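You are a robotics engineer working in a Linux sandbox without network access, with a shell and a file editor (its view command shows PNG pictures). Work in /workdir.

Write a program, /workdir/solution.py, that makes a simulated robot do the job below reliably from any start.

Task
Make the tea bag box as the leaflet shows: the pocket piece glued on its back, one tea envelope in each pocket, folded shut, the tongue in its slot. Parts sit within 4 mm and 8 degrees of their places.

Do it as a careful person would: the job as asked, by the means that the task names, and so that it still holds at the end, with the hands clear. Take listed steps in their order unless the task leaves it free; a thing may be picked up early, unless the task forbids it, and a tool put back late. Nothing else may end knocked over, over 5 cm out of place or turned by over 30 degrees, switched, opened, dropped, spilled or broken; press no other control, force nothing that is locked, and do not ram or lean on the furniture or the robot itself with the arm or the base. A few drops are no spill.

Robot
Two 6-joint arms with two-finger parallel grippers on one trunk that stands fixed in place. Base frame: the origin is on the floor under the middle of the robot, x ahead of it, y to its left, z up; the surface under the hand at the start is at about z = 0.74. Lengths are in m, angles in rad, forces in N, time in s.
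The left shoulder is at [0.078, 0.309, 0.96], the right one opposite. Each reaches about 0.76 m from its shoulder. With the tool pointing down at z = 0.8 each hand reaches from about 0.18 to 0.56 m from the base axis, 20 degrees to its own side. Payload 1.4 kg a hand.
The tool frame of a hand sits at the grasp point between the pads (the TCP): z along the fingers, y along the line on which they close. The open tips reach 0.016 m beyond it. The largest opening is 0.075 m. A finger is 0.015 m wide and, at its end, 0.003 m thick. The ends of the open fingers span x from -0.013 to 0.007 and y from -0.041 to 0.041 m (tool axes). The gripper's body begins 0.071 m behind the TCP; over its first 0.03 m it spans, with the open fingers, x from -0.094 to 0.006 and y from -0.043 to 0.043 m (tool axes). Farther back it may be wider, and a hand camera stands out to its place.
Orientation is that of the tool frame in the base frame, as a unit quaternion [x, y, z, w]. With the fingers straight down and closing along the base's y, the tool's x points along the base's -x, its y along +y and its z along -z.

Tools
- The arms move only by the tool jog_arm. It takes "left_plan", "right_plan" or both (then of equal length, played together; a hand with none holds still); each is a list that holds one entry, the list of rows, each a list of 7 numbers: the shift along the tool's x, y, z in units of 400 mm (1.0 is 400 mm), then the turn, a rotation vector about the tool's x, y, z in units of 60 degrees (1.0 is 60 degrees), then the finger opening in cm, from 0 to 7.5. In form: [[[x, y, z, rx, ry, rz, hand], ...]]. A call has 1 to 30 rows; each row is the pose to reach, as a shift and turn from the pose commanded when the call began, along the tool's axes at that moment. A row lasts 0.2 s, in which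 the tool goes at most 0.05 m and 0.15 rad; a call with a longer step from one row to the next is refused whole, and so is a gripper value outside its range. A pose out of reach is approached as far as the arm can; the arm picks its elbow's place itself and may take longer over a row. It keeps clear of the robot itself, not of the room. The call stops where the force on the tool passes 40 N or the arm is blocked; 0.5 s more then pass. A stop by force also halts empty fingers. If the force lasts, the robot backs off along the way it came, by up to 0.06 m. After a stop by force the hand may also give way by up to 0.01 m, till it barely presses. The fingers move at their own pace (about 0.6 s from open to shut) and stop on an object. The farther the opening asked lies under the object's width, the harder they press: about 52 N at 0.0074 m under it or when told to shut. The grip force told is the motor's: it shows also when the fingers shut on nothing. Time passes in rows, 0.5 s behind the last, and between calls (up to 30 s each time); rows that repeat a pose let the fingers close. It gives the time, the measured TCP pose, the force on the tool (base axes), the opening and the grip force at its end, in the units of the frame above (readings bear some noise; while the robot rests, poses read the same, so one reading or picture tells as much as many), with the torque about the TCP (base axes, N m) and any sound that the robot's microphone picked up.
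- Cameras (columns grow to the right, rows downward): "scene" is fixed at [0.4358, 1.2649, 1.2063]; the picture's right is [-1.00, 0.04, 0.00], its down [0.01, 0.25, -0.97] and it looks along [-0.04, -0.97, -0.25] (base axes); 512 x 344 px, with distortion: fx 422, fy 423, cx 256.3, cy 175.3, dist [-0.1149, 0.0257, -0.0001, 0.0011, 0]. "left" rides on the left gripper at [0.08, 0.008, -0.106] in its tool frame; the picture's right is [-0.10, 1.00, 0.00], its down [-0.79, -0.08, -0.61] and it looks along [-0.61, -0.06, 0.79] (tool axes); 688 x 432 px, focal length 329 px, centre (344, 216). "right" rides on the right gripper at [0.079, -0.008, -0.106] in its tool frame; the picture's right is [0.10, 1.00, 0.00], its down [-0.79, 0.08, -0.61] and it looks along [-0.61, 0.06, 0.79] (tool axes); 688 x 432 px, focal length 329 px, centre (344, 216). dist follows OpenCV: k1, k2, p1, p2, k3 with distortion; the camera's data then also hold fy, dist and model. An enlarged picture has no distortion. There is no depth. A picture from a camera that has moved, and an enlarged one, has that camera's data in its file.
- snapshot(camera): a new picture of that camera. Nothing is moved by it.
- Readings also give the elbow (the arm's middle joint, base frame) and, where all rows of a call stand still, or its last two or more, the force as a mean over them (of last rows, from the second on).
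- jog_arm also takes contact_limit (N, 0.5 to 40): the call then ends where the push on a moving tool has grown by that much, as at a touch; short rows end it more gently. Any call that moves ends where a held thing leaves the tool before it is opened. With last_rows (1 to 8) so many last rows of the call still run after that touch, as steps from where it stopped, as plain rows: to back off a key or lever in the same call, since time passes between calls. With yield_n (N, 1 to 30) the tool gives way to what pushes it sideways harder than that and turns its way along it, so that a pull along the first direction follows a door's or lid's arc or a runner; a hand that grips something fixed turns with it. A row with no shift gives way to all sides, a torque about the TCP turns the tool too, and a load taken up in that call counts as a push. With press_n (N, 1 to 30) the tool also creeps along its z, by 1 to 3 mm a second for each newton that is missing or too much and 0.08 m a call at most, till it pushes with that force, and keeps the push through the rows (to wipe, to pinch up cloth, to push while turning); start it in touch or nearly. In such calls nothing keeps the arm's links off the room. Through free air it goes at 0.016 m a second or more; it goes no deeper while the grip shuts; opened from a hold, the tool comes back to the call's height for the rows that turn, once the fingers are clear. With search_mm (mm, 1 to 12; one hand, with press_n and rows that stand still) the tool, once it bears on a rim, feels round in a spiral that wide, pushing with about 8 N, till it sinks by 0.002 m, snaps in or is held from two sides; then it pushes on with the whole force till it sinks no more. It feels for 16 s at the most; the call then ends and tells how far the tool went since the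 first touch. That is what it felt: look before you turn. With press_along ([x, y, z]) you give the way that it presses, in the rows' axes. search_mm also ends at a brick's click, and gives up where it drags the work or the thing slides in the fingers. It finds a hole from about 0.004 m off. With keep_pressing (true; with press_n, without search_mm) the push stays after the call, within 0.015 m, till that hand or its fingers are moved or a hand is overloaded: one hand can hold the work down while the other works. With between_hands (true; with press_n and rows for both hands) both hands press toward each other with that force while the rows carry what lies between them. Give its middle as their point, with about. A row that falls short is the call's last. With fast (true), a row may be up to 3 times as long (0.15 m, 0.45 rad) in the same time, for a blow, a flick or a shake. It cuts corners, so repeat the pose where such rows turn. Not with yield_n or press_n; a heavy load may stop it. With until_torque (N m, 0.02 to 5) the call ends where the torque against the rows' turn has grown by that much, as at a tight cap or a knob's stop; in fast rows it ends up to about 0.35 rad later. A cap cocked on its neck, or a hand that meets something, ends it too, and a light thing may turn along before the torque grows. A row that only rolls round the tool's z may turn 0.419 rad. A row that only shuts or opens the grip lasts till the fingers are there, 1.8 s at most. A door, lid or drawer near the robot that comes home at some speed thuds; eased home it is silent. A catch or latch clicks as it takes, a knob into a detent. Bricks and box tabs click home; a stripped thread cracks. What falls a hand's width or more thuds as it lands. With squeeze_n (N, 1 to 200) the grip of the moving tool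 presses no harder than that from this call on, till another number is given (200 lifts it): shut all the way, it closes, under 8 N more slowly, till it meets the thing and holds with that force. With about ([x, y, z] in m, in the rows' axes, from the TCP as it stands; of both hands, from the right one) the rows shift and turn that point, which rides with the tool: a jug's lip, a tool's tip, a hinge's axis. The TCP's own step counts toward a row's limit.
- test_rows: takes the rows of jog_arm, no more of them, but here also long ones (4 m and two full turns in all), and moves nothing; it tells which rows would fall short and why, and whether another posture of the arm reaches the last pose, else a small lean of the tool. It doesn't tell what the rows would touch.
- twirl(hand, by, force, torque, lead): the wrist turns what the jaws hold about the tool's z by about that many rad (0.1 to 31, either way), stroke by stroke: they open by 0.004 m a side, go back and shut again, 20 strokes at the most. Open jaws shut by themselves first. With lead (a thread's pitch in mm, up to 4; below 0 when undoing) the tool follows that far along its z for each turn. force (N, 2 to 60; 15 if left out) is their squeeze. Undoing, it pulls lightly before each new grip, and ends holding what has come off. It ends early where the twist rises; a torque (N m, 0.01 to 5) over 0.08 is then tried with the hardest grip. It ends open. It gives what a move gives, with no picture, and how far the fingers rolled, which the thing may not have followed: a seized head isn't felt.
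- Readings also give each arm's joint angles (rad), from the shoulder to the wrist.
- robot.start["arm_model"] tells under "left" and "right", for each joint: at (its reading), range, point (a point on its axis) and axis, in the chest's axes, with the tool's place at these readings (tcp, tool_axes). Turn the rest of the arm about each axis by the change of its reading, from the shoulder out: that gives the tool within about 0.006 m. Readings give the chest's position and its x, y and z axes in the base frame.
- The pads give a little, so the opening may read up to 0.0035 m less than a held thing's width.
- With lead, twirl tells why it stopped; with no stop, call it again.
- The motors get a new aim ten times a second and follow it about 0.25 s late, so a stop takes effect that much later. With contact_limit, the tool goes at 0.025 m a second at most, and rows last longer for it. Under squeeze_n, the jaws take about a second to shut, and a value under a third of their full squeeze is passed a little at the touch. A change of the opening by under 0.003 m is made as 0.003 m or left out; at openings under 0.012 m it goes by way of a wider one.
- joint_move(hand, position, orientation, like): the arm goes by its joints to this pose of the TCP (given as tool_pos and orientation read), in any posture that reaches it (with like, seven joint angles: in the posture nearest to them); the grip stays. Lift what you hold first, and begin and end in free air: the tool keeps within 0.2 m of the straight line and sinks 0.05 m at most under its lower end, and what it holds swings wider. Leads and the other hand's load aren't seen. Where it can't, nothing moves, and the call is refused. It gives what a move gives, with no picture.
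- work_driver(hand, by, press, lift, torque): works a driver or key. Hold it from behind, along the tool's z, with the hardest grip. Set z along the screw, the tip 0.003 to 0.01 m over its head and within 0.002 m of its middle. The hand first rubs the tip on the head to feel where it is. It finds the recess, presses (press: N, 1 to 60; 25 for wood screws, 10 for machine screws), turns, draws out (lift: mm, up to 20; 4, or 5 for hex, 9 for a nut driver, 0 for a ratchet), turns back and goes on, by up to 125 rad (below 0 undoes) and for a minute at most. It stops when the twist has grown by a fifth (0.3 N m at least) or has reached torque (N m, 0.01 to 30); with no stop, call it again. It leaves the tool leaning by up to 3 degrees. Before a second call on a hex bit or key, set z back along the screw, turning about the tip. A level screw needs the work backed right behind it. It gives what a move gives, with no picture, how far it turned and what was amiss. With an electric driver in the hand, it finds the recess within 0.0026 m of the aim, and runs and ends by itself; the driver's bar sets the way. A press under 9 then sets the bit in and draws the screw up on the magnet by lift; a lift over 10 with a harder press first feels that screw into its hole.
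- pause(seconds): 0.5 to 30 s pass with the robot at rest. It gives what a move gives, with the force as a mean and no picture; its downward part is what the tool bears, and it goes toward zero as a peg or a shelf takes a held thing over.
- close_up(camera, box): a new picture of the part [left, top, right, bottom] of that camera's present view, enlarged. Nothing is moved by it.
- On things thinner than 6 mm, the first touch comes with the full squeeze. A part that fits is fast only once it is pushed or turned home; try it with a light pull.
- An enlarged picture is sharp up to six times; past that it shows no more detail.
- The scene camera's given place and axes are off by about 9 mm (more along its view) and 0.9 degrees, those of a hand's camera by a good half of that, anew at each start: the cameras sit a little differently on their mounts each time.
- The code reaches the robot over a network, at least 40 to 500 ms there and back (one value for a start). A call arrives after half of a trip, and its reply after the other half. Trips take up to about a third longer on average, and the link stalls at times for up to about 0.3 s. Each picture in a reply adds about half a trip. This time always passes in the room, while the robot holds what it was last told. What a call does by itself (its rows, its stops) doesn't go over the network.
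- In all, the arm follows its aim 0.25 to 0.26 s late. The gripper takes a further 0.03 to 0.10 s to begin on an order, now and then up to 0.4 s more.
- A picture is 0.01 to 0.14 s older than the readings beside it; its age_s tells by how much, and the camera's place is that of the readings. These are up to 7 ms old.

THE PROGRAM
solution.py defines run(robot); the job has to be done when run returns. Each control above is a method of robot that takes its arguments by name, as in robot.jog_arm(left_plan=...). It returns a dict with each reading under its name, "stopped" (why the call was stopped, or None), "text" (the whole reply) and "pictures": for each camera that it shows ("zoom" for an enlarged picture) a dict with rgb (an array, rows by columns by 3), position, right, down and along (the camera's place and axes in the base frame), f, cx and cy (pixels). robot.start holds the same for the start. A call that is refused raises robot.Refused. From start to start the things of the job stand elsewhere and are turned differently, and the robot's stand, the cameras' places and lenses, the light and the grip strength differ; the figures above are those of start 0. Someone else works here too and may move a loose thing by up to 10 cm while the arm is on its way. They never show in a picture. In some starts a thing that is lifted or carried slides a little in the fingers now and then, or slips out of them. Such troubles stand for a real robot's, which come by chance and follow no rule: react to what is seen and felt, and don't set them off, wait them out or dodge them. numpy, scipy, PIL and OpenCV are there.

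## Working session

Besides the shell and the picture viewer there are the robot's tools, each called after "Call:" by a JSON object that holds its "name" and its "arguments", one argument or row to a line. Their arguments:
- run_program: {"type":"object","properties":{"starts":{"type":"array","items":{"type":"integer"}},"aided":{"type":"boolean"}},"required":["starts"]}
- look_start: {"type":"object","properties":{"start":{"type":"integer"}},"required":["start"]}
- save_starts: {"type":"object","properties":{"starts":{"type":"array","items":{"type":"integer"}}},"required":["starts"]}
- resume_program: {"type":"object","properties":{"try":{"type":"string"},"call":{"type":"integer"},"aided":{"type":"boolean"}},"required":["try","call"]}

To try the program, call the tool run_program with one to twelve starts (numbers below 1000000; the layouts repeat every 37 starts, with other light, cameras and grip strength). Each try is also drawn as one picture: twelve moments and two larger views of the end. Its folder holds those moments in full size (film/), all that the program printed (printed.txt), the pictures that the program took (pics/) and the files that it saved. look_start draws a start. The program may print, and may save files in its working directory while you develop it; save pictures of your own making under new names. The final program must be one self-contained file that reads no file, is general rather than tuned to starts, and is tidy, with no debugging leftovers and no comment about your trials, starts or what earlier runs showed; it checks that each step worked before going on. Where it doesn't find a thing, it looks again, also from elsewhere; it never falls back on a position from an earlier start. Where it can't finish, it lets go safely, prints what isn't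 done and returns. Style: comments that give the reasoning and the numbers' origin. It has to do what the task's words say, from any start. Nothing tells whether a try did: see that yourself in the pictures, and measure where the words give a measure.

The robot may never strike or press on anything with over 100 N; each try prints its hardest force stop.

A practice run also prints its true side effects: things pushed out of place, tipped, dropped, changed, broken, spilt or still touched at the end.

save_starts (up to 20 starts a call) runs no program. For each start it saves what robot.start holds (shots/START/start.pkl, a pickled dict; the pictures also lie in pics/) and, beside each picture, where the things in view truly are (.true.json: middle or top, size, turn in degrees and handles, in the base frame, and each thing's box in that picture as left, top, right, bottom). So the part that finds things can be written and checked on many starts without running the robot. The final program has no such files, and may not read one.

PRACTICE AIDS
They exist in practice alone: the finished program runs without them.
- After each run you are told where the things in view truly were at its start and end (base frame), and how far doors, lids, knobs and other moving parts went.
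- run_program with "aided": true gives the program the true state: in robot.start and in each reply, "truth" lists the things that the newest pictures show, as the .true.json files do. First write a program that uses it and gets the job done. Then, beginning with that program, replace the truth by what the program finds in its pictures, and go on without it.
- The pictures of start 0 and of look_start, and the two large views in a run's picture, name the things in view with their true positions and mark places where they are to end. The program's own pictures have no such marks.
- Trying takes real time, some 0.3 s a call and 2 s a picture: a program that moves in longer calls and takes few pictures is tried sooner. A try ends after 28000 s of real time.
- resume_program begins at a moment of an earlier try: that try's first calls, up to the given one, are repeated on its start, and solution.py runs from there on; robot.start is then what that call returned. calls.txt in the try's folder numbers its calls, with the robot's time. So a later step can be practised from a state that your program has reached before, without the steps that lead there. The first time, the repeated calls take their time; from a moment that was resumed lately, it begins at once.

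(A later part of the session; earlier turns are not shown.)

```bash
cd /workdir && ./s 068 2>&1 | cut -c1-220 | head -120
```

```text
== 068_start1
#320 t532 PIECE OFFSET 0.82 cam [-28.7 -90.95 174.63] u -0.375 yaw 0.1432 [3.4 2.41]
#923 t1473 bent box=[429.  10. 741.]/-9.0/0 bottom=91.6 front=89.2 tongue=50.2 flap=-1.5 top=5.2 [ 2.9 -1.6 0. ]
#1082 t1674 TROUBLE fold the box shut the tongue does not find its slot box=[429.  11. 741.]/-9.0/0 piece=[429.  12. 759.]/-9.0/0 envelope=[426.   3. 754.]/-9.0/0 envelop
#1082 t1674 end cpu 64.4225
#700 t1139 DONE slide the envelopes home box=[374.  49. 741.
== 068_start2
#407 t499 PIECE OFFSET 0.83 cam [-89.86 4.14 208.15] u 1.075 yaw -0.4297 [8.82 8.7 ]
#622 t764 TROUBLE put the yellow envelope in the yellow envelope has not gone into its pocket box=[325.  29. 745.]/162.0/1 piece=[326.  30. 763.]/162.0/1 envelope=[318.  
#675 t823 TROUBLE put the yellow envelope in the yellow has been moved  [File "solution.py", line 1222, in take', '    grip = self.approach(arm, name, grips, 0.02)', '  F
#740 t902 TROUBLE put the yellow envelope in no room to take the yellow  [File "solution.py", line 1199, in approach', '    grip = first_good(grips, lambda g: self.grip_e
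#749 t916 TROUBLE put the yellow envelope in no room to take the yellow  [File "solution.py", line 1199, in approach', '    grip = first_good(grips, lambda g: self.grip_e
#761 t931 TROUBLE put the yellow envelope in no room to take the yellow  [File "solution.py", line 1199, in approach', '    grip = first_good(grips, lambda g: self.grip_e
#761 t931 end cpu 48.7035
#532 t662 DONE put the green envelope in box=[326.  31. 741.
== 068_start3
#471 t617 TROUBLE spread the glue the bottle does not go into its holder box=[497.  48. 741.]/-164.0/0 piece=[310. 191. 758.]/-147.0/0 envelope=[ 573. -210.  782.]/-97.0/
#488 t642 TROUBLE spread the glue the box is not where it was box=[497.  48. 741.]/-164.0/0 piece=[310. 191. 758.]/-147.0/0 envelope=[ 573. -210.  782.]/-97.0/90 envelope
#498 t656 TROUBLE spread the glue the box is not where it was box=[497.  48. 741.]/-164.0/0 piece=[310. 191. 758.]/-147.0/0 envelope=[ 573. -210.  782.]/-97.0/90 envelope
#509 t672 TROUBLE spread the glue the box is not where it was box=[497.  48. 741.]/-164.0/0 piece=[310. 191. 758.]/-147.0/0 envelope=[ 573. -210.  782.]/-97.0/90 envelope
#521 t690 TROUBLE spread the glue the box is not where it was box=[497.  48. 741.]/-164.0/0 piece=[310. 191. 758.]/-147.0/0 envelope=[ 573. -210.  782.]/-97.0/90 envelope
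#521 t690 end cpu 32.8521
#167 t266 DONE lay the pocket piece ready box=[497.  48. 741
== 068_start4
#318 t384 PIECE OFFSET 0.82 cam [-93.4 9.88 197.88] u 1.125 yaw -0.3342 [4.85 6.24]
#541 t632 TROUBLE put the yellow envelope in the yellow envelope has not gone into its pocket box=[354. 118. 741.]/167.0/0 piece=[354. 119. 759.]/167.0/0 envelope=[349.  
#640 t718 TROUBLE put the yellow envelope in the yellow cannot be brought to its place box=[354. 118. 741.]/167.0/0 piece=[354. 119. 759.]/167.0/0 envelope=[349.  93. 746
#718 t788 TROUBLE put the yellow envelope in the fingers have not met the table box=[354. 118. 741.]/167.0/0 piece=[354. 119. 759.]/167.0/0 envelope=[349.  93. 746.]/167.
#793 t862 TROUBLE put the yellow envelope in the fingers have not met the table box=[354. 118. 741.]/167.0/0 piece=[354. 119. 759.]/167.0/0 envelope=[349.  93. 746.]/167.
#859 t923 TROUBLE put the yellow envelope in the fingers have not met the table box=[354. 118. 741.]/167.0/0 piece=[354. 119. 759.]/167.0/0 envelope=[349.  93. 746.]/167.
#859 t923 end cpu 43.3667
#448 t531 DONE put the green envelope in box=[355. 118. 741.
```

```bash
cd /workdir && cat src/d_arm.py src/g_handle.py
```

```text
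# ------------------------------------------------------------------------------------------------
# The arms. The readings come from the motors, so the true pose is modelled: an offset in each joint,
# a shift and tilt of the arm's foot, a shift and turn of the camera on its mount, a shift of the hand.
# Bench.calibrate finds these numbers; all poses outside this class are true poses.
# ------------------------------------------------------------------------------------------------
class Trouble(Exception):
    """A step has not worked, or cannot be done as things stand."""


ERROR_SPREAD = np.r_[0.01, [0.04] * 5, [0.008] * 3, [0.015] * 2, [0.005] * 3, [0.008] * 3, 0.0015, 0.0015, 0.004]
# The joints give under the hand's weight, by so many rad for each metre of its lever (measured).
GIVE = np.array([0, 0.017, 0.014, 0.08, 0.09, 0])
FRICTION = 2.5      # N; in free air the upward force reads up to so much, from the joints' friction
# Balls (x, y, z, radius in mm, tool frame) that cover the hand's body, its motor and its camera.
HAND_BALLS = np.array([(x, y, -82, 27) for x in (-70, -44, -16) for y in (-26, 26)]
                      + [(-44, 0, z, 36) for z in (-115, -145, -175)]
                      + [(80, 0, -106, 25), (50, 0, -116, 14), (20, 0, -124, 14)]) * MM

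FINGER_BALLS = np.array([(x, 0.8 * r, z, r) for x, z, r in (
    (-3, 11, 4), (-3, -5, 8), (-22, -8, 8), (-5, -30, 12), (-42, -30, 12), (-5, -50, 14), (-75, -52, 14))]) * MM


class Arm:
    clicks = 0      # how many have been heard

    def __init__(self, robot, hand):
        self.robot, self.hand, self.chain = robot, hand, Chain(robot.start, hand)
        self.error = np.zeros(len(ERROR_SPREAD))
        self.note(robot.start)
        self.given_mount = self.chain.forward(self.q).inv() @ self.camera_in(robot.start["pictures"][hand])
        self.command = self.q           # the joint angles of the pose last commanded
        self.trim = np.zeros(6)         # what has to be commanded on top to arrive, in the joints
        self.goal = self.pose
        self.opening = 7.5 if self.width > 0.07 else 100 * self.width       # as commanded, cm
        self.load = np.zeros((0, 3))    # points of the held thing, in the tool's frame

    def note(self, reply):
        read = Pose(reply[self.hand + "_tool_pos"], Rotation.from_quat(reply[self.hand + "_orientation"]).as_matrix())
        self.q = self.chain.inverse(read)[0]
        self.width, self.squeeze = reply[self.hand + "_width"], reply[self.hand + "_gripper_force"]
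        self.force = np.array(reply[self.hand + "_force"])

    @staticmethod
    def camera_in(picture):
        u, _, vt = np.linalg.svd(np.array([picture["right"], picture["down"], picture["along"]]).T)
        return Pose(picture["position"], u @ vt)

    def joints_in(self, picture):
        return self.chain.inverse(self.camera_in(picture) @ self.given_mount.inv())[0]

    def offsets(self, q, error):
        """True minus read joint angles."""
        tool, points, axes = self.chain.forward(q, True)
        lever = tool @ vec(-35, 0, -95) - points
        return error[:6] + GIVE * (lever[:, 0] * axes[:, 1] - lever[:, 1] * axes[:, 0])

    def foot(self, error):
        R = turn(np.r_[error[9:11], 0])
        return Pose(self.chain.base - R @ self.chain.base + error[6:9], R)

    def tool(self, q, error=None):
        error = self.error if error is None else error
        return self.foot(error) @ self.chain.forward(q + self.offsets(q, error)) @ Pose(error[17:])

    def mount(self, error=None):
        return self.given_mount.nudged((self.error if error is None else error)[11:17])

    def camera(self, q, error=None):
        return self.tool(q, error) @ self.mount(error)

    @property
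    def pose(self):
        return self.tool(self.q)

    def joints_for(self, pose):
        """The readings at which the tool truly has this pose."""
        q, room = self.chain.inverse(self.foot(self.error).inv() @ pose @ Pose(-self.error[17:]))
        if room < -0.1 or self.room(pose) < -0.01:
            raise Trouble(f"the {self.hand} hand cannot reach {pose}")
        return q - self.offsets(q, self.error)

    def room(self, pose):
        """How far (rad) the pose is from the end of the arm's range, whichever way it is read."""
        q, room = self.chain.inverse(self.foot(self.error).inv() @ pose @ Pose(-self.error[17:]))
        q = q - self.error[:6]
        return min(room, np.min(q - self.chain.limits[:, 0]), np.min(self.chain.limits[:, 1] - q))

    def balls(self, q, opening=None):
        """Balls (x, y, z, radius) at these joint angles: those of the hand's body and the forearm,
        and those of the fingers and their load."""
        tool, points, _ = self.chain.forward(q + self.error[:6], True)
        tool, points = self.foot(self.error) @ tool @ Pose(self.error[17:]), self.foot(self.error) @ points
        half = (self.width if opening is None else opening) / 2
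        fingers = np.r_[FINGER_BALLS + (0, half, 0, 0), (FINGER_BALLS + (0, half, 0, 0)) * (1, -1, 1, 1),
                        np.c_[self.load, np.zeros(len(self.load))]]
        links = [(*points[4], 0.042), (*points[3], 0.045)] + [
            (*(points[3] + (points[2] - points[3]) * s), 0.036) for s in (0.25, 0.5, 0.75, 1)]
        return np.r_[np.c_[tool @ HAND_BALLS[:, :3], HAND_BALLS[:, 3]], links], np.c_[tool @ fingers[:, :3], fingers[:, 3]]

    def bulk(self):
        return np.concatenate(self.balls(self.q))

    def play(self, path, **options):
        """Command these joint angles, one a row. False if the call was stopped."""
        for first in range(0, len(path), 30):
            origin, part = self.chain.forward(self.command).inv(), path[first:first + 30]
            steps = [origin @ self.chain.forward(q) for q in part]
            rows = [[*map(float, step.p / 0.4), *map(float, rotvec(step.R) / np.radians(60)), float(self.opening)]
                    for step in steps]
            reply = self.robot.jog_arm(**{self.hand + "_plan": [rows]}, **options)
            self.note(reply)
            self.clicks += "heard: click" in reply["text"]
            if reply["stopped"]:
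                self.command, self.goal = self.q, self.pose
                return False
            self.command = part[-1]
        return True

    def through(self, joints, step=0.03, **options):
        """Pass through these joint readings, in rows of at most step and 0.12 rad (the limit is 0.15)."""
        path, low, high = [self.command], self.chain.limits[:, 0] + 0.005, self.chain.limits[:, 1] - 0.005
        for q in joints:
            a, b = path[-1], np.clip(q + self.trim, low, high)
            poses = [self.chain.forward(a + (b - a) * s) for s in np.linspace(0, 1, 6)]
            moves = np.array([n.minus(p) for p, n in zip(poses, poses[1:])]) * 5
            rows = int(max(np.linalg.norm(moves[:, :3], axis=1).max() / step,
                           np.linalg.norm(moves[:, 3:], axis=1).max() / 0.12)) + 1
            path += [a + (b - a) * (i + 1) / rows for i in range(rows)]
        self.goal = self.tool(joints[-1])
        return self.play(path[1:], **options)

    def go(self, *poses, step=0.02, **options):
        """Straight lines from the last goal through these poses. False if the call was stopped."""
        joints, at = [], self.goal
        for pose in poses:
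            d = pose.minus(at)
            count = int(max(np.linalg.norm(d[:3]) / step, np.linalg.norm(d[3:]) / 0.1) * 1.05) + 1
            joints += [self.joints_for(at.nudged(d * (i + 1) / count)) for i in range(count)]
            at = pose
        done = self.through(joints, step * 1.5, **options)
        if done:
            self.goal = poses[-1]
        return done

    def settle(self, within=0.0005, tries=5):
        """The joints' friction leaves the tool off its goal: add what is missing to the command."""
        goal = self.goal
        for _ in range(tries):
            miss = goal.minus(self.pose)
            if np.linalg.norm(miss[:3]) < within and np.linalg.norm(miss[3:]) < within * 20:
                break
            self.trim = np.clip(self.trim + 0.8 * (self.joints_for(goal) - self.q), -0.025, 0.025)
            if not self.go(goal):
                break

    def alight(self, pose):
        """Come down to a pose from 10 mm above it, with every joint on the move. The friction then leaves the
        tool off by much the same each time, so that a few repeats bring it to within some tenths of a mm."""
        q = self.joints_for(pose)
        above = self.joints_for(pose.shifted(Z * 0.01)) - q
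        above = np.where(above > -0.003, np.maximum(above, 0.015), np.minimum(above, -0.015))
        self.play([q + self.trim + above * s for s in (0.5, 1, 1, 0.75, 0.5, 0.25, 0, 0)])
        self.rest()
        self.goal, self.trim = pose, np.clip(self.trim + 0.4 * (q - self.q), -0.025, 0.025)

    def creep(self, *poses, step=0.006):
        """Along straight lines in short calls, each of which makes up for the lag of the one before."""
        for pose in poses:
            start, d = self.goal, pose.minus(self.goal)
            count = int(max(np.linalg.norm(d[:3]) / step, np.linalg.norm(d[3:]) / (10 * step))) + 1
            for i in range(count):
                self.trim = np.clip(self.trim + 0.5 * (self.joints_for(self.goal) - self.q), -0.03, 0.03)
                if not self.go(start.nudged(d * (i + 1) / count), step=step / 2):
                    raise Trouble(f"the {self.hand} hand was stopped")

    def press(self, force, reach):
        """Step down until the tool pushes with this force; False if nothing is met within reach.
        The push lasts until the next move."""
        start = self.pose.p[2]
        while self.force[2] < force + FRICTION and start - self.pose.p[2] < reach and start - self.goal.p[2] < reach + 0.02:
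            self.go(self.goal.shifted(Z * -0.0015))
        self.goal = Pose((*self.goal.p[:2], self.pose.p[2]), self.goal.R)
        return self.force[2] >= force + FRICTION

    def fingers(self, cm, **options):
        """Set the opening and wait until the fingers have stopped."""
        self.opening = cm
        for _ in range(8):
            before = self.width
            self.play([self.command] * 2, **options)
            if abs(self.width - cm / 100) < 0.0012 or (abs(self.width - before) < 0.0003 and self.squeeze > 1.5):
                break

    def rest(self):
        """The arm creeps on for a second or so after a move: wait until it stands."""
        for _ in range(6):
            before = self.q
            self.note(self.robot.pause(seconds=0.5))
            if np.abs(self.q - before).max() < 0.002:
                break

    def look(self):
        """A picture; it is older than its readings, so the arm has to be at rest."""
        self.rest()
        return View(self, self.robot.snapshot(camera=self.hand)["pictures"][self.hand])


# ------------------------------------------------------------------------------------------------
# Taking, carrying and laying down. A grip is the tool's pose in the thing's frame.
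# ------------------------------------------------------------------------------------------------
# For each thing: its parts with their colours, the squeeze (N; light, since card buckles) and the opening that it gives.
HANDLING = {"piece": ([(PIECE, "card")], 8, 0.068), "box": ([(BOX, "card")], 8, 0.068),
            "bottle": ([(BOTTLE, "pale"), (NOZZLE, "green"), (BAND, "green")], 15, 0.029),
            **{colour: ([(ENVELOPE, colour)], 5, 0.055) for colour in ORDER}}
SUPPORTS = ("glue board", "holder", "rack", "bars -90", "bars 0", "bars 90")        # what things stand on or in


def grip_at(part, point, yaw, pitch):
    """The pose with these angles at which a part of the tool (TOE, say) is at a point."""
    R = pointing(yaw, pitch)
    return Pose(point - R @ part, R)


def back(distance):
    return Pose(Z * -distance)


def hinged(point, degrees):
    """A turn about the y axis through a point; positive takes what lies beyond it in +x down."""
    R = about(Y, degrees)
    return Pose(point - R @ point, R)


def dotted(points):
    """Points all over the block round a thing, for telling whether it is clear of other things."""
    low, high = points.min(0), points.max(0)
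    axes = [np.linspace(a, b, int((b - a) / 0.03) + 2) for a, b in zip(low, high)]
    return np.stack(np.meshgrid(*axes), -1).reshape(-1, 3)


class Hands(Bench):
    def __init__(self, robot):
        super().__init__(robot)
        self.held = {}      # the name of each thing in a hand: (the hand, its pose in the tool's frame)
        self.pictured = {}  # and the picture in which that was measured

    def clear_of(self, points, without):
        return self.room.gap(np.c_[points, np.zeros(len(points))], ("table", *without))

    def grip_ease(self, arm, name, pose, grip):
        tool, near = pose @ grip, () if pose.R[2, 2] > 0.7 and name != "bottle" else SUPPORTS
        return self.room.ease(arm, [tool, tool @ back(0.06), tool.shifted(Z * 0.04)], (name, "table", *near), 0.075)

    def approach(self, arm, name, grips, gap):
        """Bring the open hand up to a thing, looking on the way, since it may have been moved. The hand
        stops short by gap of the first of the grips that is within easy reach. Returns that grip."""
        arm.opening = 7.5
        for _ in range(4):
            grip = first_good(grips, lambda g: self.grip_ease(arm, name, self.where[name], g), f"take the {name}")
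            self.room.travel(arm, self.where[name] @ grip @ back(0.06))
            if self.sight(self.look(arm), name) < 0.01:
                break
        else:
            raise Trouble(f"the {name} does not keep its place")
        for _ in range(4):
            arm.creep(self.where[name] @ grip @ back(gap), step=0.02)
            arm.settle()
            if self.sight(self.look(arm), name) > 0.015:
                raise Trouble(f"the {name} has been moved")
            miss = arm.pose.inv() @ self.where[name] @ grip @ back(gap)
            if abs(miss.p[1]) < 0.001 and np.linalg.norm(miss.p) < 0.003:
                break
        return grip

    def lies_flat(self, name):
        return self.where[name].R[2, 2] > 0.7

    def take(self, arm, name, grips):
        """Take a thing by one of these grips and lift it clear."""
        if name in ORDER and self.lies_flat(name):
            # It is only 5 mm thick, so the open fingers feel for the table on either side of it.
            grip = self.approach(arm, name, grips, 0.02)
            arm.creep((self.where[name] @ grip).shifted(Z * 0.004), step=0.008)
            arm.settle()
            if not arm.press(2, 0.012):
                raise Trouble("the fingers have not met the table")
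            note("  table at", (arm.pose @ TOE)[2] / MM, arm.force)  # DEV
            arm.go(arm.goal.shifted(Z * -0.001))
        else:
            grip = self.approach(arm, name, grips, 0.035)
            arm.creep(self.where[name] @ grip, step=0.011)
        self.close_on(arm, name)
        arm.go(arm.goal.shifted(Z * 0.03), step=0.009)

    def close_on(self, arm, name):
        _, squeeze, width = HANDLING[name]
        arm.fingers(0, squeeze_n=squeeze)
        note("  shut on", name, arm.width, arm.squeeze, arm.force)  # DEV
        if abs(arm.width - width) > 0.004:
            raise Trouble(f"the fingers have missed the {name}")
        held = arm.pose.inv() @ self.where[name]
        self.held[name] = (arm.hand, held.shifted(-Y * held.p[1]))      # the fingers have centred it
        self.put(name, None)
        self.pictured.pop(name, None)
        arm.load = held @ dotted(self.whole(name))

    def marks(self, name):
        return [(shape, BOX.folded(self.angles) if shape is BOX else shape.points, colour) for shape, colour in HANDLING[name][0]]

    def whole(self, name):
        return np.concatenate([points for _, points, _ in self.marks(name)])

    def has_slid(self, name, view):
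        """Whether a held thing sits otherwise than when it was last measured."""
        hand, held = self.held[name]
        arm, (shape, points, _) = self.arms[hand], self.marks(name)[0]
        if arm.width < HANDLING[name][2] - 0.006:
            raise Trouble(f"the {name} has slipped out")
        return name not in self.pictured or not unmoved(self.pictured[name], view, view.silhouette(shape, held @ points, arm.mount()))

    def check_held(self, name, view=None):
        """Measure how a thing sits in the fingers now. Returns how far it has slid."""
        hand, before = self.held[name]
        arm, points = self.arms[hand], self.whole(name)
        view = view or self.look(arm)
        if not self.has_slid(name, view):
            return 0.0
        held, share = locate_held(view, self.marks(name), before)
        note("  held", name, share, held, held.minus(before)[:3] / MM, np.degrees(held.minus(before)[3:]))  # DEV
        if share < 0.4:
            raise Trouble(f"the {name} is not to be made out in the hand")
        self.held[name], self.pictured[name], arm.load = (hand, held), view, held @ dotted(points)
        return np.linalg.norm(held @ points - before @ points, axis=1).max()

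    def past(self, view, name):
        """A picture with a held thing left out."""
        view, margin = copy.copy(view), np.ones((round(4 * view.zoom) + 3,) * 2, np.uint8)
        for shape, points, _ in self.marks(name):
            view.hidden = view.hidden | cv2.dilate(view.silhouette(shape, self.held[name][1] @ points, view.arm.mount()), margin)
        return view

    def look_past(self, name, other):
        """One picture for both a held thing and what it is brought to. Returns how far either was off."""
        view = self.look(self.arms[self.held[name][0]])
        slid = self.check_held(name, view)
        return max(slid, self.sight(self.past(view, name), other))

    def tool_for(self, name, pose):
        """The tool's pose that puts the held thing at a pose."""
        return pose @ self.held[name][1].inv()

    def let_go(self, name, pose, rise=0.06):
        """Open, note the thing at this pose and draw the hand back along its fingers."""
        arm = self.arms[self.held.pop(name)[0]]
        arm.fingers(7.5)
        arm.load = np.zeros((0, 3))
        self.put(name, pose)
        for away in (arm.goal @ back(rise), arm.goal.shifted(Z * rise), arm.goal @ back(rise / 2)):
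            if arm.room(away) > 0:
                arm.go(away, step=0.012)
                break

    def lay_down(self, name, aim, taker, next_grips):
        """Lay a held thing on its back, on a free spot near aim where the taker can take it again by
        one of next_grips. If it was taken upright, the wrist can seldom turn the whole right angle, so
        the thing is set aslant on its lower edge and pressed flat, turning between the pads."""
        hand, held = self.held[name]
        arm, points = self.arms[hand], self.whole(name)
        edge, footprint = np.array([points[:, 0].max(), 0, points[:, 2].min()]), dotted(points)
        pads = TIP - Z * 0.009

        def way(flat, tilt):
            """The tool keeps its angle while the pads go down in an arc; they stop above the table."""
            start = self.tool_for(name, flat @ hinged(edge, tilt))
            arc = [start.shifted(self.tool_for(name, flat @ hinged(edge, t)) @ pads - start @ pads)
                   for t in np.linspace(tilt, 0, 4)]
            return [p.shifted(Z * max(0, TABLE + 0.002 - (p @ np.array([TOE, HEEL]))[:, 2].min())) for p in arc]

        def ease(option):
            flat, tilt = option
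            poses = way(flat, tilt)
            least = self.room.ease(arm, [poses[-1], poses[0], poses[0].shifted(Z * 0.03), poses[-1] @ back(0.05)], ("table",), 0.075)
            return least if least < 0.15 else min(least, max(self.grip_ease(taker, name, flat, grip) for grip in next_grips))

        spots = [Pose((x, y, TABLE - edge[2]), about(Z, yaw)) for x, y, yaw in
                 np.random.default_rng(0).uniform((0.24, aim[1] - 0.3, -180), (0.5, aim[1] + 0.3, 180), (2500, 3))]
        spots = [p for p in spots if self.clear_of(p @ footprint, ()) > 0.012]
        options = sorted(((p, tilt) for p in spots for tilt in (5, 10, 25, 40, 50)),
                         key=lambda o: np.linalg.norm(o[0].p[:2] - aim) + 0.003 * o[1])
        load, arm.load = arm.load, np.zeros((0, 3))
        try:
            flat, tilt = first_good(options, ease, f"lay the {name} down")
        finally:
            arm.load = load
        note("  lay", flat, tilt)  # DEV
        self.room.travel(arm, way(flat, tilt)[0].shifted(Z * 0.03))
        self.check_held(name)
        arm.go(*way(flat, tilt), step=0.006)
        self.let_go(name, flat)
        self.sight(self.look(arm), name)

    def lay_ready(self, name, aim, taker, next_grips, standing_grips, lying_grips):
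        """See to it that a thing lies where the taker can take it by one of next_grips."""
        def ease(arm, grips):
            return max(self.grip_ease(arm, name, self.where[name], grip) for grip in grips)

        if name not in self.held:
            if self.lies_flat(name) and ease(taker, next_grips) > 0.3:
                return
            grips = lying_grips if self.lies_flat(name) else standing_grips
            arm = taker if ease(taker, grips) > 0.15 else self.room.other(taker)
            self.park(self.room.other(arm))
            self.take(arm, name, grips)
        arm = self.arms[self.held[name][0]]
        self.lay_down(name, aim, taker, next_grips)
        if arm is not taker:
            self.park(arm)
```

```bash
cd /workdir && cat src/h_glue.py src/i_box.py
```

```text
# ------------------------------------------------------------------------------------------------
# Steps 1 and 2 of the leaflet: the pocket piece is glued on the back panel.
# ------------------------------------------------------------------------------------------------
# Across the pleats from above, with the camera at either end.
TOP_GRIPS = [Pose(vec(12, 0, 22), pointing(yaw, pitch)) for pitch in (0, 15, -15, 28) for yaw in (0, 180)]
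# The same for placing the piece: leaning so, the camera sees the blank's far end between the fingers.
PLACING_GRIPS = [Pose(vec(11, 0, 23), pointing(yaw, pitch)) for pitch in (12, 19) for yaw in (0, 180)]
BEADS = (-18, 18)       # v of the two beads of glue; they run from u = -25 to 25, well inside the piece's plate


def upright_grip(pitch):
    """Across the standing piece's pleats. Its plate is wider than the open hand, so the fingers'
    slanting edge (47 degrees off their line) has to pass it, by 6 mm."""
    u = max(0.7 * pitch - 29.5, -19.5)
    return grip_at(HEEL, vec(u, 0, max(11, 6 + (u + 44.5) * np.tan(np.radians(47 - pitch)))), 180, pitch - 90)


class Gluer(Hands):
    def placing_grips(self, blank):
        """The grips with which the left hand can set the piece on the blank, if that has this pose."""
        return [g for g in PLACING_GRIPS if self.room.ease(
            self.left, [(blank @ g).shifted(Z * h) for h in (0.005, 0.04)] + [blank @ g @ back(0.04)], ("box", "table"), 0.075) > 0.7]

    def fetch_blank(self):
        """If the blank is out of the left hand's easy reach, the shut fingertips drag it nearer."""
        footprint = dotted(BLANK.points)

        def tips(pose, u, arm):
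            point = pose @ vec(u, 0, 0)
            return grip_at(HEEL, point, heading(point - arm.chain.base), 20)

        for _ in range(4):
            blank = self.where["box"]
            if self.placing_grips(blank):
                return
            shifts = sorted((vec(x, y, 0) for x in range(-160, 161, 20) for y in range(-160, 161, 20)), key=np.linalg.norm)
            options = [(blank.shifted(d), u, arm) for d in shifts
                       if self.clear_of(blank.shifted(d) @ footprint, ("box",)) > 0.005 and self.placing_grips(blank.shifted(d * 0.75))
                       for u in (65, -66, 115) for arm in self.arms.values()]          # clear of any glue
            goal, u, arm = first_good(options, lambda o: self.room.ease(
                o[2], [tips(p, *o[1:]).shifted(Z * h) for p in (blank, o[0]) for h in (0, 0.05)], ("box", "table"), 0.0), "fetch the blank")
            self.park(self.room.other(arm))
            arm.opening = 0
            self.room.travel(arm, tips(blank, u, arm).shifted(Z * 0.05))
            if self.sight(self.look(arm), "box") < 0.01:
                arm.creep(tips(blank, u, arm).shifted(Z * 0.004), step=0.015)
                arm.press(5, 0.012)
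                for share in np.linspace(0, 1, int(np.linalg.norm(goal.p - blank.p) / 0.01) + 2)[1:]:
                    arm.go(tips(blank.shifted((goal.p - blank.p) * share), u, arm).shifted(Z * (arm.goal @ HEEL - blank.p)[2]))
                    arm.press(5, 0.004)
                arm.go(arm.goal.shifted(Z * 0.05))
                self.put("box", goal)
                self.sight(self.close_look(arm, "box"), "box")
            self.park(arm)
        raise Trouble("the blank cannot be brought within reach")

    def lay_piece(self):
        """The piece stands on its end: it is laid on its back, so that it can be taken from above."""
        self.fetch_blank()
        self.lay_ready("piece", (0.32, 0.2), self.left, self.placing_grips(self.where["box"]),
                       [upright_grip(pitch) for pitch in (45, 40, 35, 30, 25, 20, 16, 12, 8)], TOP_GRIPS)

    def take_bottle(self):
        arm, bottle = self.left, self.where["bottle"]
        ahead = heading(bottle.p - arm.chain.base) - bottle.yaw
        grip = self.approach(arm, "bottle", [Pose(vec(0, 0, 82), pointing(ahead + yaw, pitch))
                                             for yaw in (0, -20, 20, -40) for pitch in (30, 38, 22, 45)], 0.04)
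        arm.creep(self.where["bottle"] @ grip, step=0.015)
        arm.settle(0.001)
        # The bottle is round: its frame is turned so that -x faces the camera.
        self.where["bottle"] = Pose(self.where["bottle"].p, about(Z, heading(arm.pose.R[:, 1]) - 90))
        self.put("hole", self.where["bottle"])
        self.close_on(arm, "bottle")
        arm.creep(arm.goal.shifted(Z * 0.05), step=0.012)
        self.look_past("bottle", "hole")

    def dry_beads(self):
        """The beads of which less than half shows white."""
        view = self.close_look(self.left, "box")
        self.sight(view, "box")
        white = cv2.dilate(view.mask("white"), np.ones((5, 5), np.uint8))
        shares = [sample(white, view.pixels(self.where["box"] @ np.array([vec(u, v, 1) for u in range(-22, 23, 2)])), 0).mean() for v in BEADS]
        note("  dots", np.array(shares))  # DEV
        return [v for v, share in zip(BEADS, shares) if share < 0.5]

    def glue(self):
        beads = BEADS
        for _ in range(3):
            if "bottle" not in self.held:
                self.take_bottle()
            self.draw_beads(beads)
            self.return_bottle()
            beads = self.dry_beads()
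            if not beads:
                return
        if len(beads) == len(BEADS):
            raise Trouble("no glue shows on the blank")

    def draw_beads(self, beads):
        """The glue flows where the nozzle is within 4 mm of the card, so the card is felt for first."""
        arm, lift = self.left, 0.0

        def nozzle(u, v, w):
            return self.tool_for("bottle", Pose(self.where["box"] @ vec(u, v, w) + Z * lift, about(Z, ahead)))

        ahead = heading(self.where["box"].p - arm.chain.base)
        for v in beads:
            for _ in range(4):
                self.room.travel(arm, nozzle(-25, v, 40))
                if self.look_past("bottle", "box") < 0.01:
                    break
            arm.creep(nozzle(-25, v, 6), step=0.015)
            if not arm.press(2, 0.015):
                raise Trouble("the nozzle has not met the card")
            lift += (arm.pose.p - nozzle(-25, v, -0.4).p)[2]
            note("  lift", lift / MM)  # DEV
            arm.creep(nozzle(-25, v, 3), step=0.003)
            arm.creep(nozzle(25, v, 2.5), step=0.008)
            arm.go(nozzle(25, v, 15))

    def return_bottle(self):
        """The cap has 1.3 mm of play in the hole; where it bears on the rim, places round about are tried."""
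        arm = self.left
        ahead = heading(self.where["hole"].p - arm.chain.base)

        def over(offset):
            return self.tool_for("bottle", Pose(self.where["hole"].p + offset, about(Z, ahead)))

        for _ in range(5):
            self.room.travel(arm, over(Z * 0.045))
            arm.settle()
            if self.look_past("bottle", "hole") < 0.002:
                break
        for offset in [np.zeros(3)] + [about(Z, a) @ vec(r, 0, 0) for r in (2, 4) for a in range(0, 360, 45)]:
            arm.creep(over(offset + Z * 0.012), step=0.008)
            arm.settle()
            arm.press(3, 0.02)
            note("  home", offset / MM, (arm.pose.p - over(0).p) / MM, arm.force)  # DEV
            if (arm.pose.p - over(0).p)[2] < 0.004:
                break
        else:
            raise Trouble("the bottle does not go into its holder")
        home = self.where["hole"]
        self.put("hole", None)
        self.let_go("bottle", home)
        self.sight(self.look(arm), "bottle")

    def hover(self, name, other, place, stages):
        """Bring a held thing down over its place, place(), by stages (height, tolerance). At each it is
        moved until a picture shows it that near."""
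        arm, points = self.arms[self.held[name][0]], self.whole(name)
        self.room.travel(arm, self.tool_for(name, place().shifted(Z * stages[0][0])))
        for height, within in stages:
            for k in range(6):
                arm.creep(self.tool_for(name, place().shifted(Z * height)), step=0.015)
                arm.settle(within / 3)
                self.look_past(name, other)
                miss = arm.pose @ self.held[name][1] @ points - place().shifted(Z * height) @ points
                note("  hover", height, np.linalg.norm(miss[:, :2], axis=1).mean() / MM, miss.mean(0) / MM)  # DEV
                if np.linalg.norm(miss[:, :2], axis=1).mean() < within * (1 + k / 4):
                    break
            else:
                raise Trouble(f"the {name} cannot be brought to its place")

    def gauge_piece(self):
        """Measure the held piece closely, by the end of its plate that shows against the bare table."""
        arm, view = self.left, self.look(self.left)
        self.check_held("piece", view)
        held, camera = self.held["piece"][1], arm.mount()
        end = 44.5 * np.sign((held.inv() @ camera.p)[0])
        zoom = self.enlarge(view, held @ np.array([vec(end, -39, 0), vec(end, 39, 0), vec(end / 3, 0, 0)]), camera)
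        x, shares = fit([(v, shape, "card", lambda x, shape=shape: (held.nudged(x) @ shape.points, camera))
                         for v, shape in ((view, PIECE), (zoom, PLATE))], [0.002] * 3 + [0.02] * 3, ROUGH[1:])
        note("  gauge", shares, x[:3] / MM, np.degrees(x[3:]))  # DEV
        if shares.min() < 0.3:
            raise Trouble("the piece is not to be made out in the hand")
        self.held["piece"], self.pictured["piece"] = (arm.hand, held.nudged(x)), view

    def gauge_blank(self, view):
        """The same for the blank under the piece. Its creases do not show, so its far end is measured."""
        box = self.where["box"]
        far = (TONGUE_END, -95) if (box.inv() @ view.camera.p)[0] > 0 else (140, FRONT_END)
        zoom = self.enlarge(view, box @ np.array([vec(u, v, 0) for u in far for v in (-40, 40)]))
        views = [self.past(v, "piece") for v in (view, zoom)]
        box = locate(views[:1], BLANK, "card", box, UNMOVED)[0]
        box, share = locate(views, BLANK, "card", box, [0.003] * 3 + [0.015] * 3, ROUGH[1:])
        note("  blank", share, box.minus(self.where["box"])[:3] @ box.R / MM)  # DEV
        if share < 0.6:
            raise Trouble("the blank is not to be made out")
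        self.put("box", box)

    def line_up(self):
        """The plate is only 3 mm shorter than the back panel, and if it lies 1 mm off along the blank, its edge
        keeps a wing from folding. The arm cannot be set that closely, so it comes down again and again
        until it happens to stop right. False if the piece has slid in the fingers."""
        arm, corners = self.left, PLATE.points[:4]
        # Once it is let go, the piece comes to lie about 1 mm nearer to the camera than it was seen (measured).
        aim = Pose(vec(1.2 if (self.held["piece"][1].inv() @ arm.mount().p)[0] < 0 else -0.9, 0, 0))

        def miss():
            return ((self.where["box"] @ aim).inv() @ arm.pose @ self.held["piece"][1] @ corners - corners) / MM

        for k in range(30):
            arm.alight(self.tool_for("piece", (self.where["box"] @ aim).shifted(Z * 0.007)))
            within = 0.3 + 0.015 * k
            if k % 5 and np.abs(miss()[:, 0]).max() > within + 0.2:
                continue
            view = self.look(arm)
            if self.has_slid("piece", view):
                return False
            self.gauge_blank(view)
            note("  line up", k, miss()[:, 0], miss().mean(0), miss()[:, 2])  # DEV
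            if np.all(np.abs(miss() - (0, 0, 6.5)) < (within, 1.5, 2.5)):
                return True
        raise Trouble("the piece cannot be brought to its place")

    def place_piece(self):
        arm = self.left
        self.lay_piece()
        self.take(arm, "piece", self.placing_grips(self.where["box"]))
        aside = first_good([arm.goal.shifted(Z * h) for h in (0.06, 0.04, 0.02)],       # above its own shadow
                           lambda p: self.room.ease(arm, [p]), "raise the piece")
        arm.go(aside, step=0.01)
        for _ in range(5):
            self.gauge_piece()
            gauged = self.pictured["piece"]
            self.hover("piece", "box", lambda: self.where["box"], ((0.02, 0.004),))
            if self.pictured["piece"] is gauged and self.line_up():
                break
            self.room.travel(arm, aside)
        else:
            raise Trouble("the piece keeps sliding in the fingers")
        # The glue takes hold within seconds of the first touch, however the piece stands then: so the
        # piece is not pushed into it but let go from these few mm, and falls flat.
        self.let_go("piece", None, 0.04)
        self.glued = True
        self.put("box", self.stance("box", self.where["box"])[1])


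# ------------------------------------------------------------------------------------------------
# Carrying the box by its pocket piece. No finger gets under a wing that lies flat, so each wing is
# first raised a little by tipping the box over that wing's crease. A crease keeps about 0.55 of
# what it is bent beyond 10 degrees.
# ------------------------------------------------------------------------------------------------
def tipped(pose, crease, degrees):
    """The box tipped over one of the back panel's two creases, which stays 1 mm over the table."""
    u, way = CREASES[crease]
    return pose.shifted(Z * 0.001) @ hinged(vec(u, 0, -CARD), way * degrees)


class Carrier(Gluer):
    @property
    def middle(self):
        """The y halfway between the two boards."""
        return (self.room.blocks["glue board"][0].p[1] + self.room.blocks["rack"][0].p[1]) / 2

    def places(self, ease=lambda pose: 1.0, yaws=((-180, 180),)):
        """Poses in which the box lies clear of everything else and that have about the greatest ease, for
        some ranges of its heading. Each round of the search draws new poses round the best ones so far."""
        rng, footprint, everything = np.random.default_rng(1), dotted(BOX.folded(self.angles)), []

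        def rated(draw):
            pose = Pose((*draw[:2], TABLE + CARD * MM), about(Z, draw[2]))
            clear = self.clear_of(pose @ footprint, ("box",)) / 0.012
            return min(clear, ease(pose), 1.5) if clear > 0 else clear - 10, draw, pose

        for low, high in yaws:
            low, high = (0.24, self.middle - 0.14, low), (0.5, self.middle + 0.14, high)
            found = [rated(draw) for draw in rng.uniform(low, high, (400, 3))]
            for spread in (1, 0.6, 0.35, 0.2):
                best = [draw for _, draw, _ in sorted(found, key=lambda entry: -entry[0])[:8]]
                found += [rated(draw) for draw in np.clip(rng.normal(best * 8, np.array((0.03, 0.03, 15)) * spread), low, high)]
            everything += found
        everything.sort(key=lambda entry: -entry[0])
        note("  places", everything[0][0])  # DEV
        return [pose for value, _, pose in everything if value > max(0.15, 0.75 * min(everything[0][0], 1.3))]

    def holds(self, poses, among=None, least=0.7):
        """The pairs (hand, number of the grip) with which the box can be held in all of these poses."""
        def ease(arm, grip):
            return min(self.room.ease(arm, [p @ grip for p in poses[1:]], ("box", "table"), 0.075), self.grip_ease(arm, "box", poses[0], grip))

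        among = among or [(hand, k) for hand in self.arms for k in range(len(TOP_GRIPS))]
        return [(hand, k) for hand, k in among if ease(self.arms[hand], TOP_GRIPS[k]) > least]

    def take_box_to(self, ways, regrip=True):
        """Take the box and stand it at the first pose of the first of these ways (lists of poses)
        that a hand can follow; if need be, it is put down and taken anew. Returns that way."""
        now = self.holds([self.where["box"]], least=0.8) or self.holds([self.where["box"]], least=0.2)
        if not now:
            raise Trouble("the box is out of reach")
        way, holds = next(((w, h) for w in ways for h in [self.holds(w, now)] if h), (None, None))
        if way is None:
            later = list({hold for w in ways[:60] for hold in self.holds(w)})
            if not later or not regrip:
                raise Trouble("there is no place for the box")
            self.set_down(self.take_box_to([[p] for p in self.places() if self.holds([p], later, 1)], False)[0])
            return self.take_box_to(ways, False)
        arm, grip = self.arms[holds[0][0]], TOP_GRIPS[holds[0][1]]
        note("  box", holds, way[0])  # DEV
        self.park(self.room.other(arm))
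        self.take(arm, "box", [grip])
        self.carry_box(way[0])
        return way

    def carry_box(self, pose):
        arm = self.arms[self.held["box"][0]]
        self.room.travel(arm, self.tool_for("box", pose.shifted(Z * 0.02)), step=0.02)
        self.check_held("box")
        arm.creep(self.tool_for("box", pose.shifted(Z * 0.001)), step=0.01)

    def set_down(self, pose):
        arm = self.arms[self.held["box"][0]]
        self.let_go("box", pose)
        self.sight(self.look(arm), "box")

    def tip_box(self, pose, crease, degrees):
        arm = self.arms[self.held["box"][0]]
        path = [self.tool_for("box", tipped(pose, crease, a)) for a in np.linspace(0, degrees, 9)]
        arm.go(*path, step=0.008)
        note("  tipped", tr(*HING, "envelope"), arm.force)  # DEV
        self.robot.pause(seconds=2)
        arm.go(*path[::-1], step=0.008)
        self.angles[crease] = max(self.angles[crease], 0.55 * (degrees - 10))
        self.pictured.pop("box", None)

    def measure_creases(self, view, slack=5):
        pose, angles, share = locate_box([view], self.where["box"], self.angles, UNMOVED, slack)
        note("  creases", share, pose, angles, tr(*HING))  # DEV
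        if share < 0.5:
            raise Trouble("the box is not to be made out")
        self.angles = angles
        self.put("box", pose)
```

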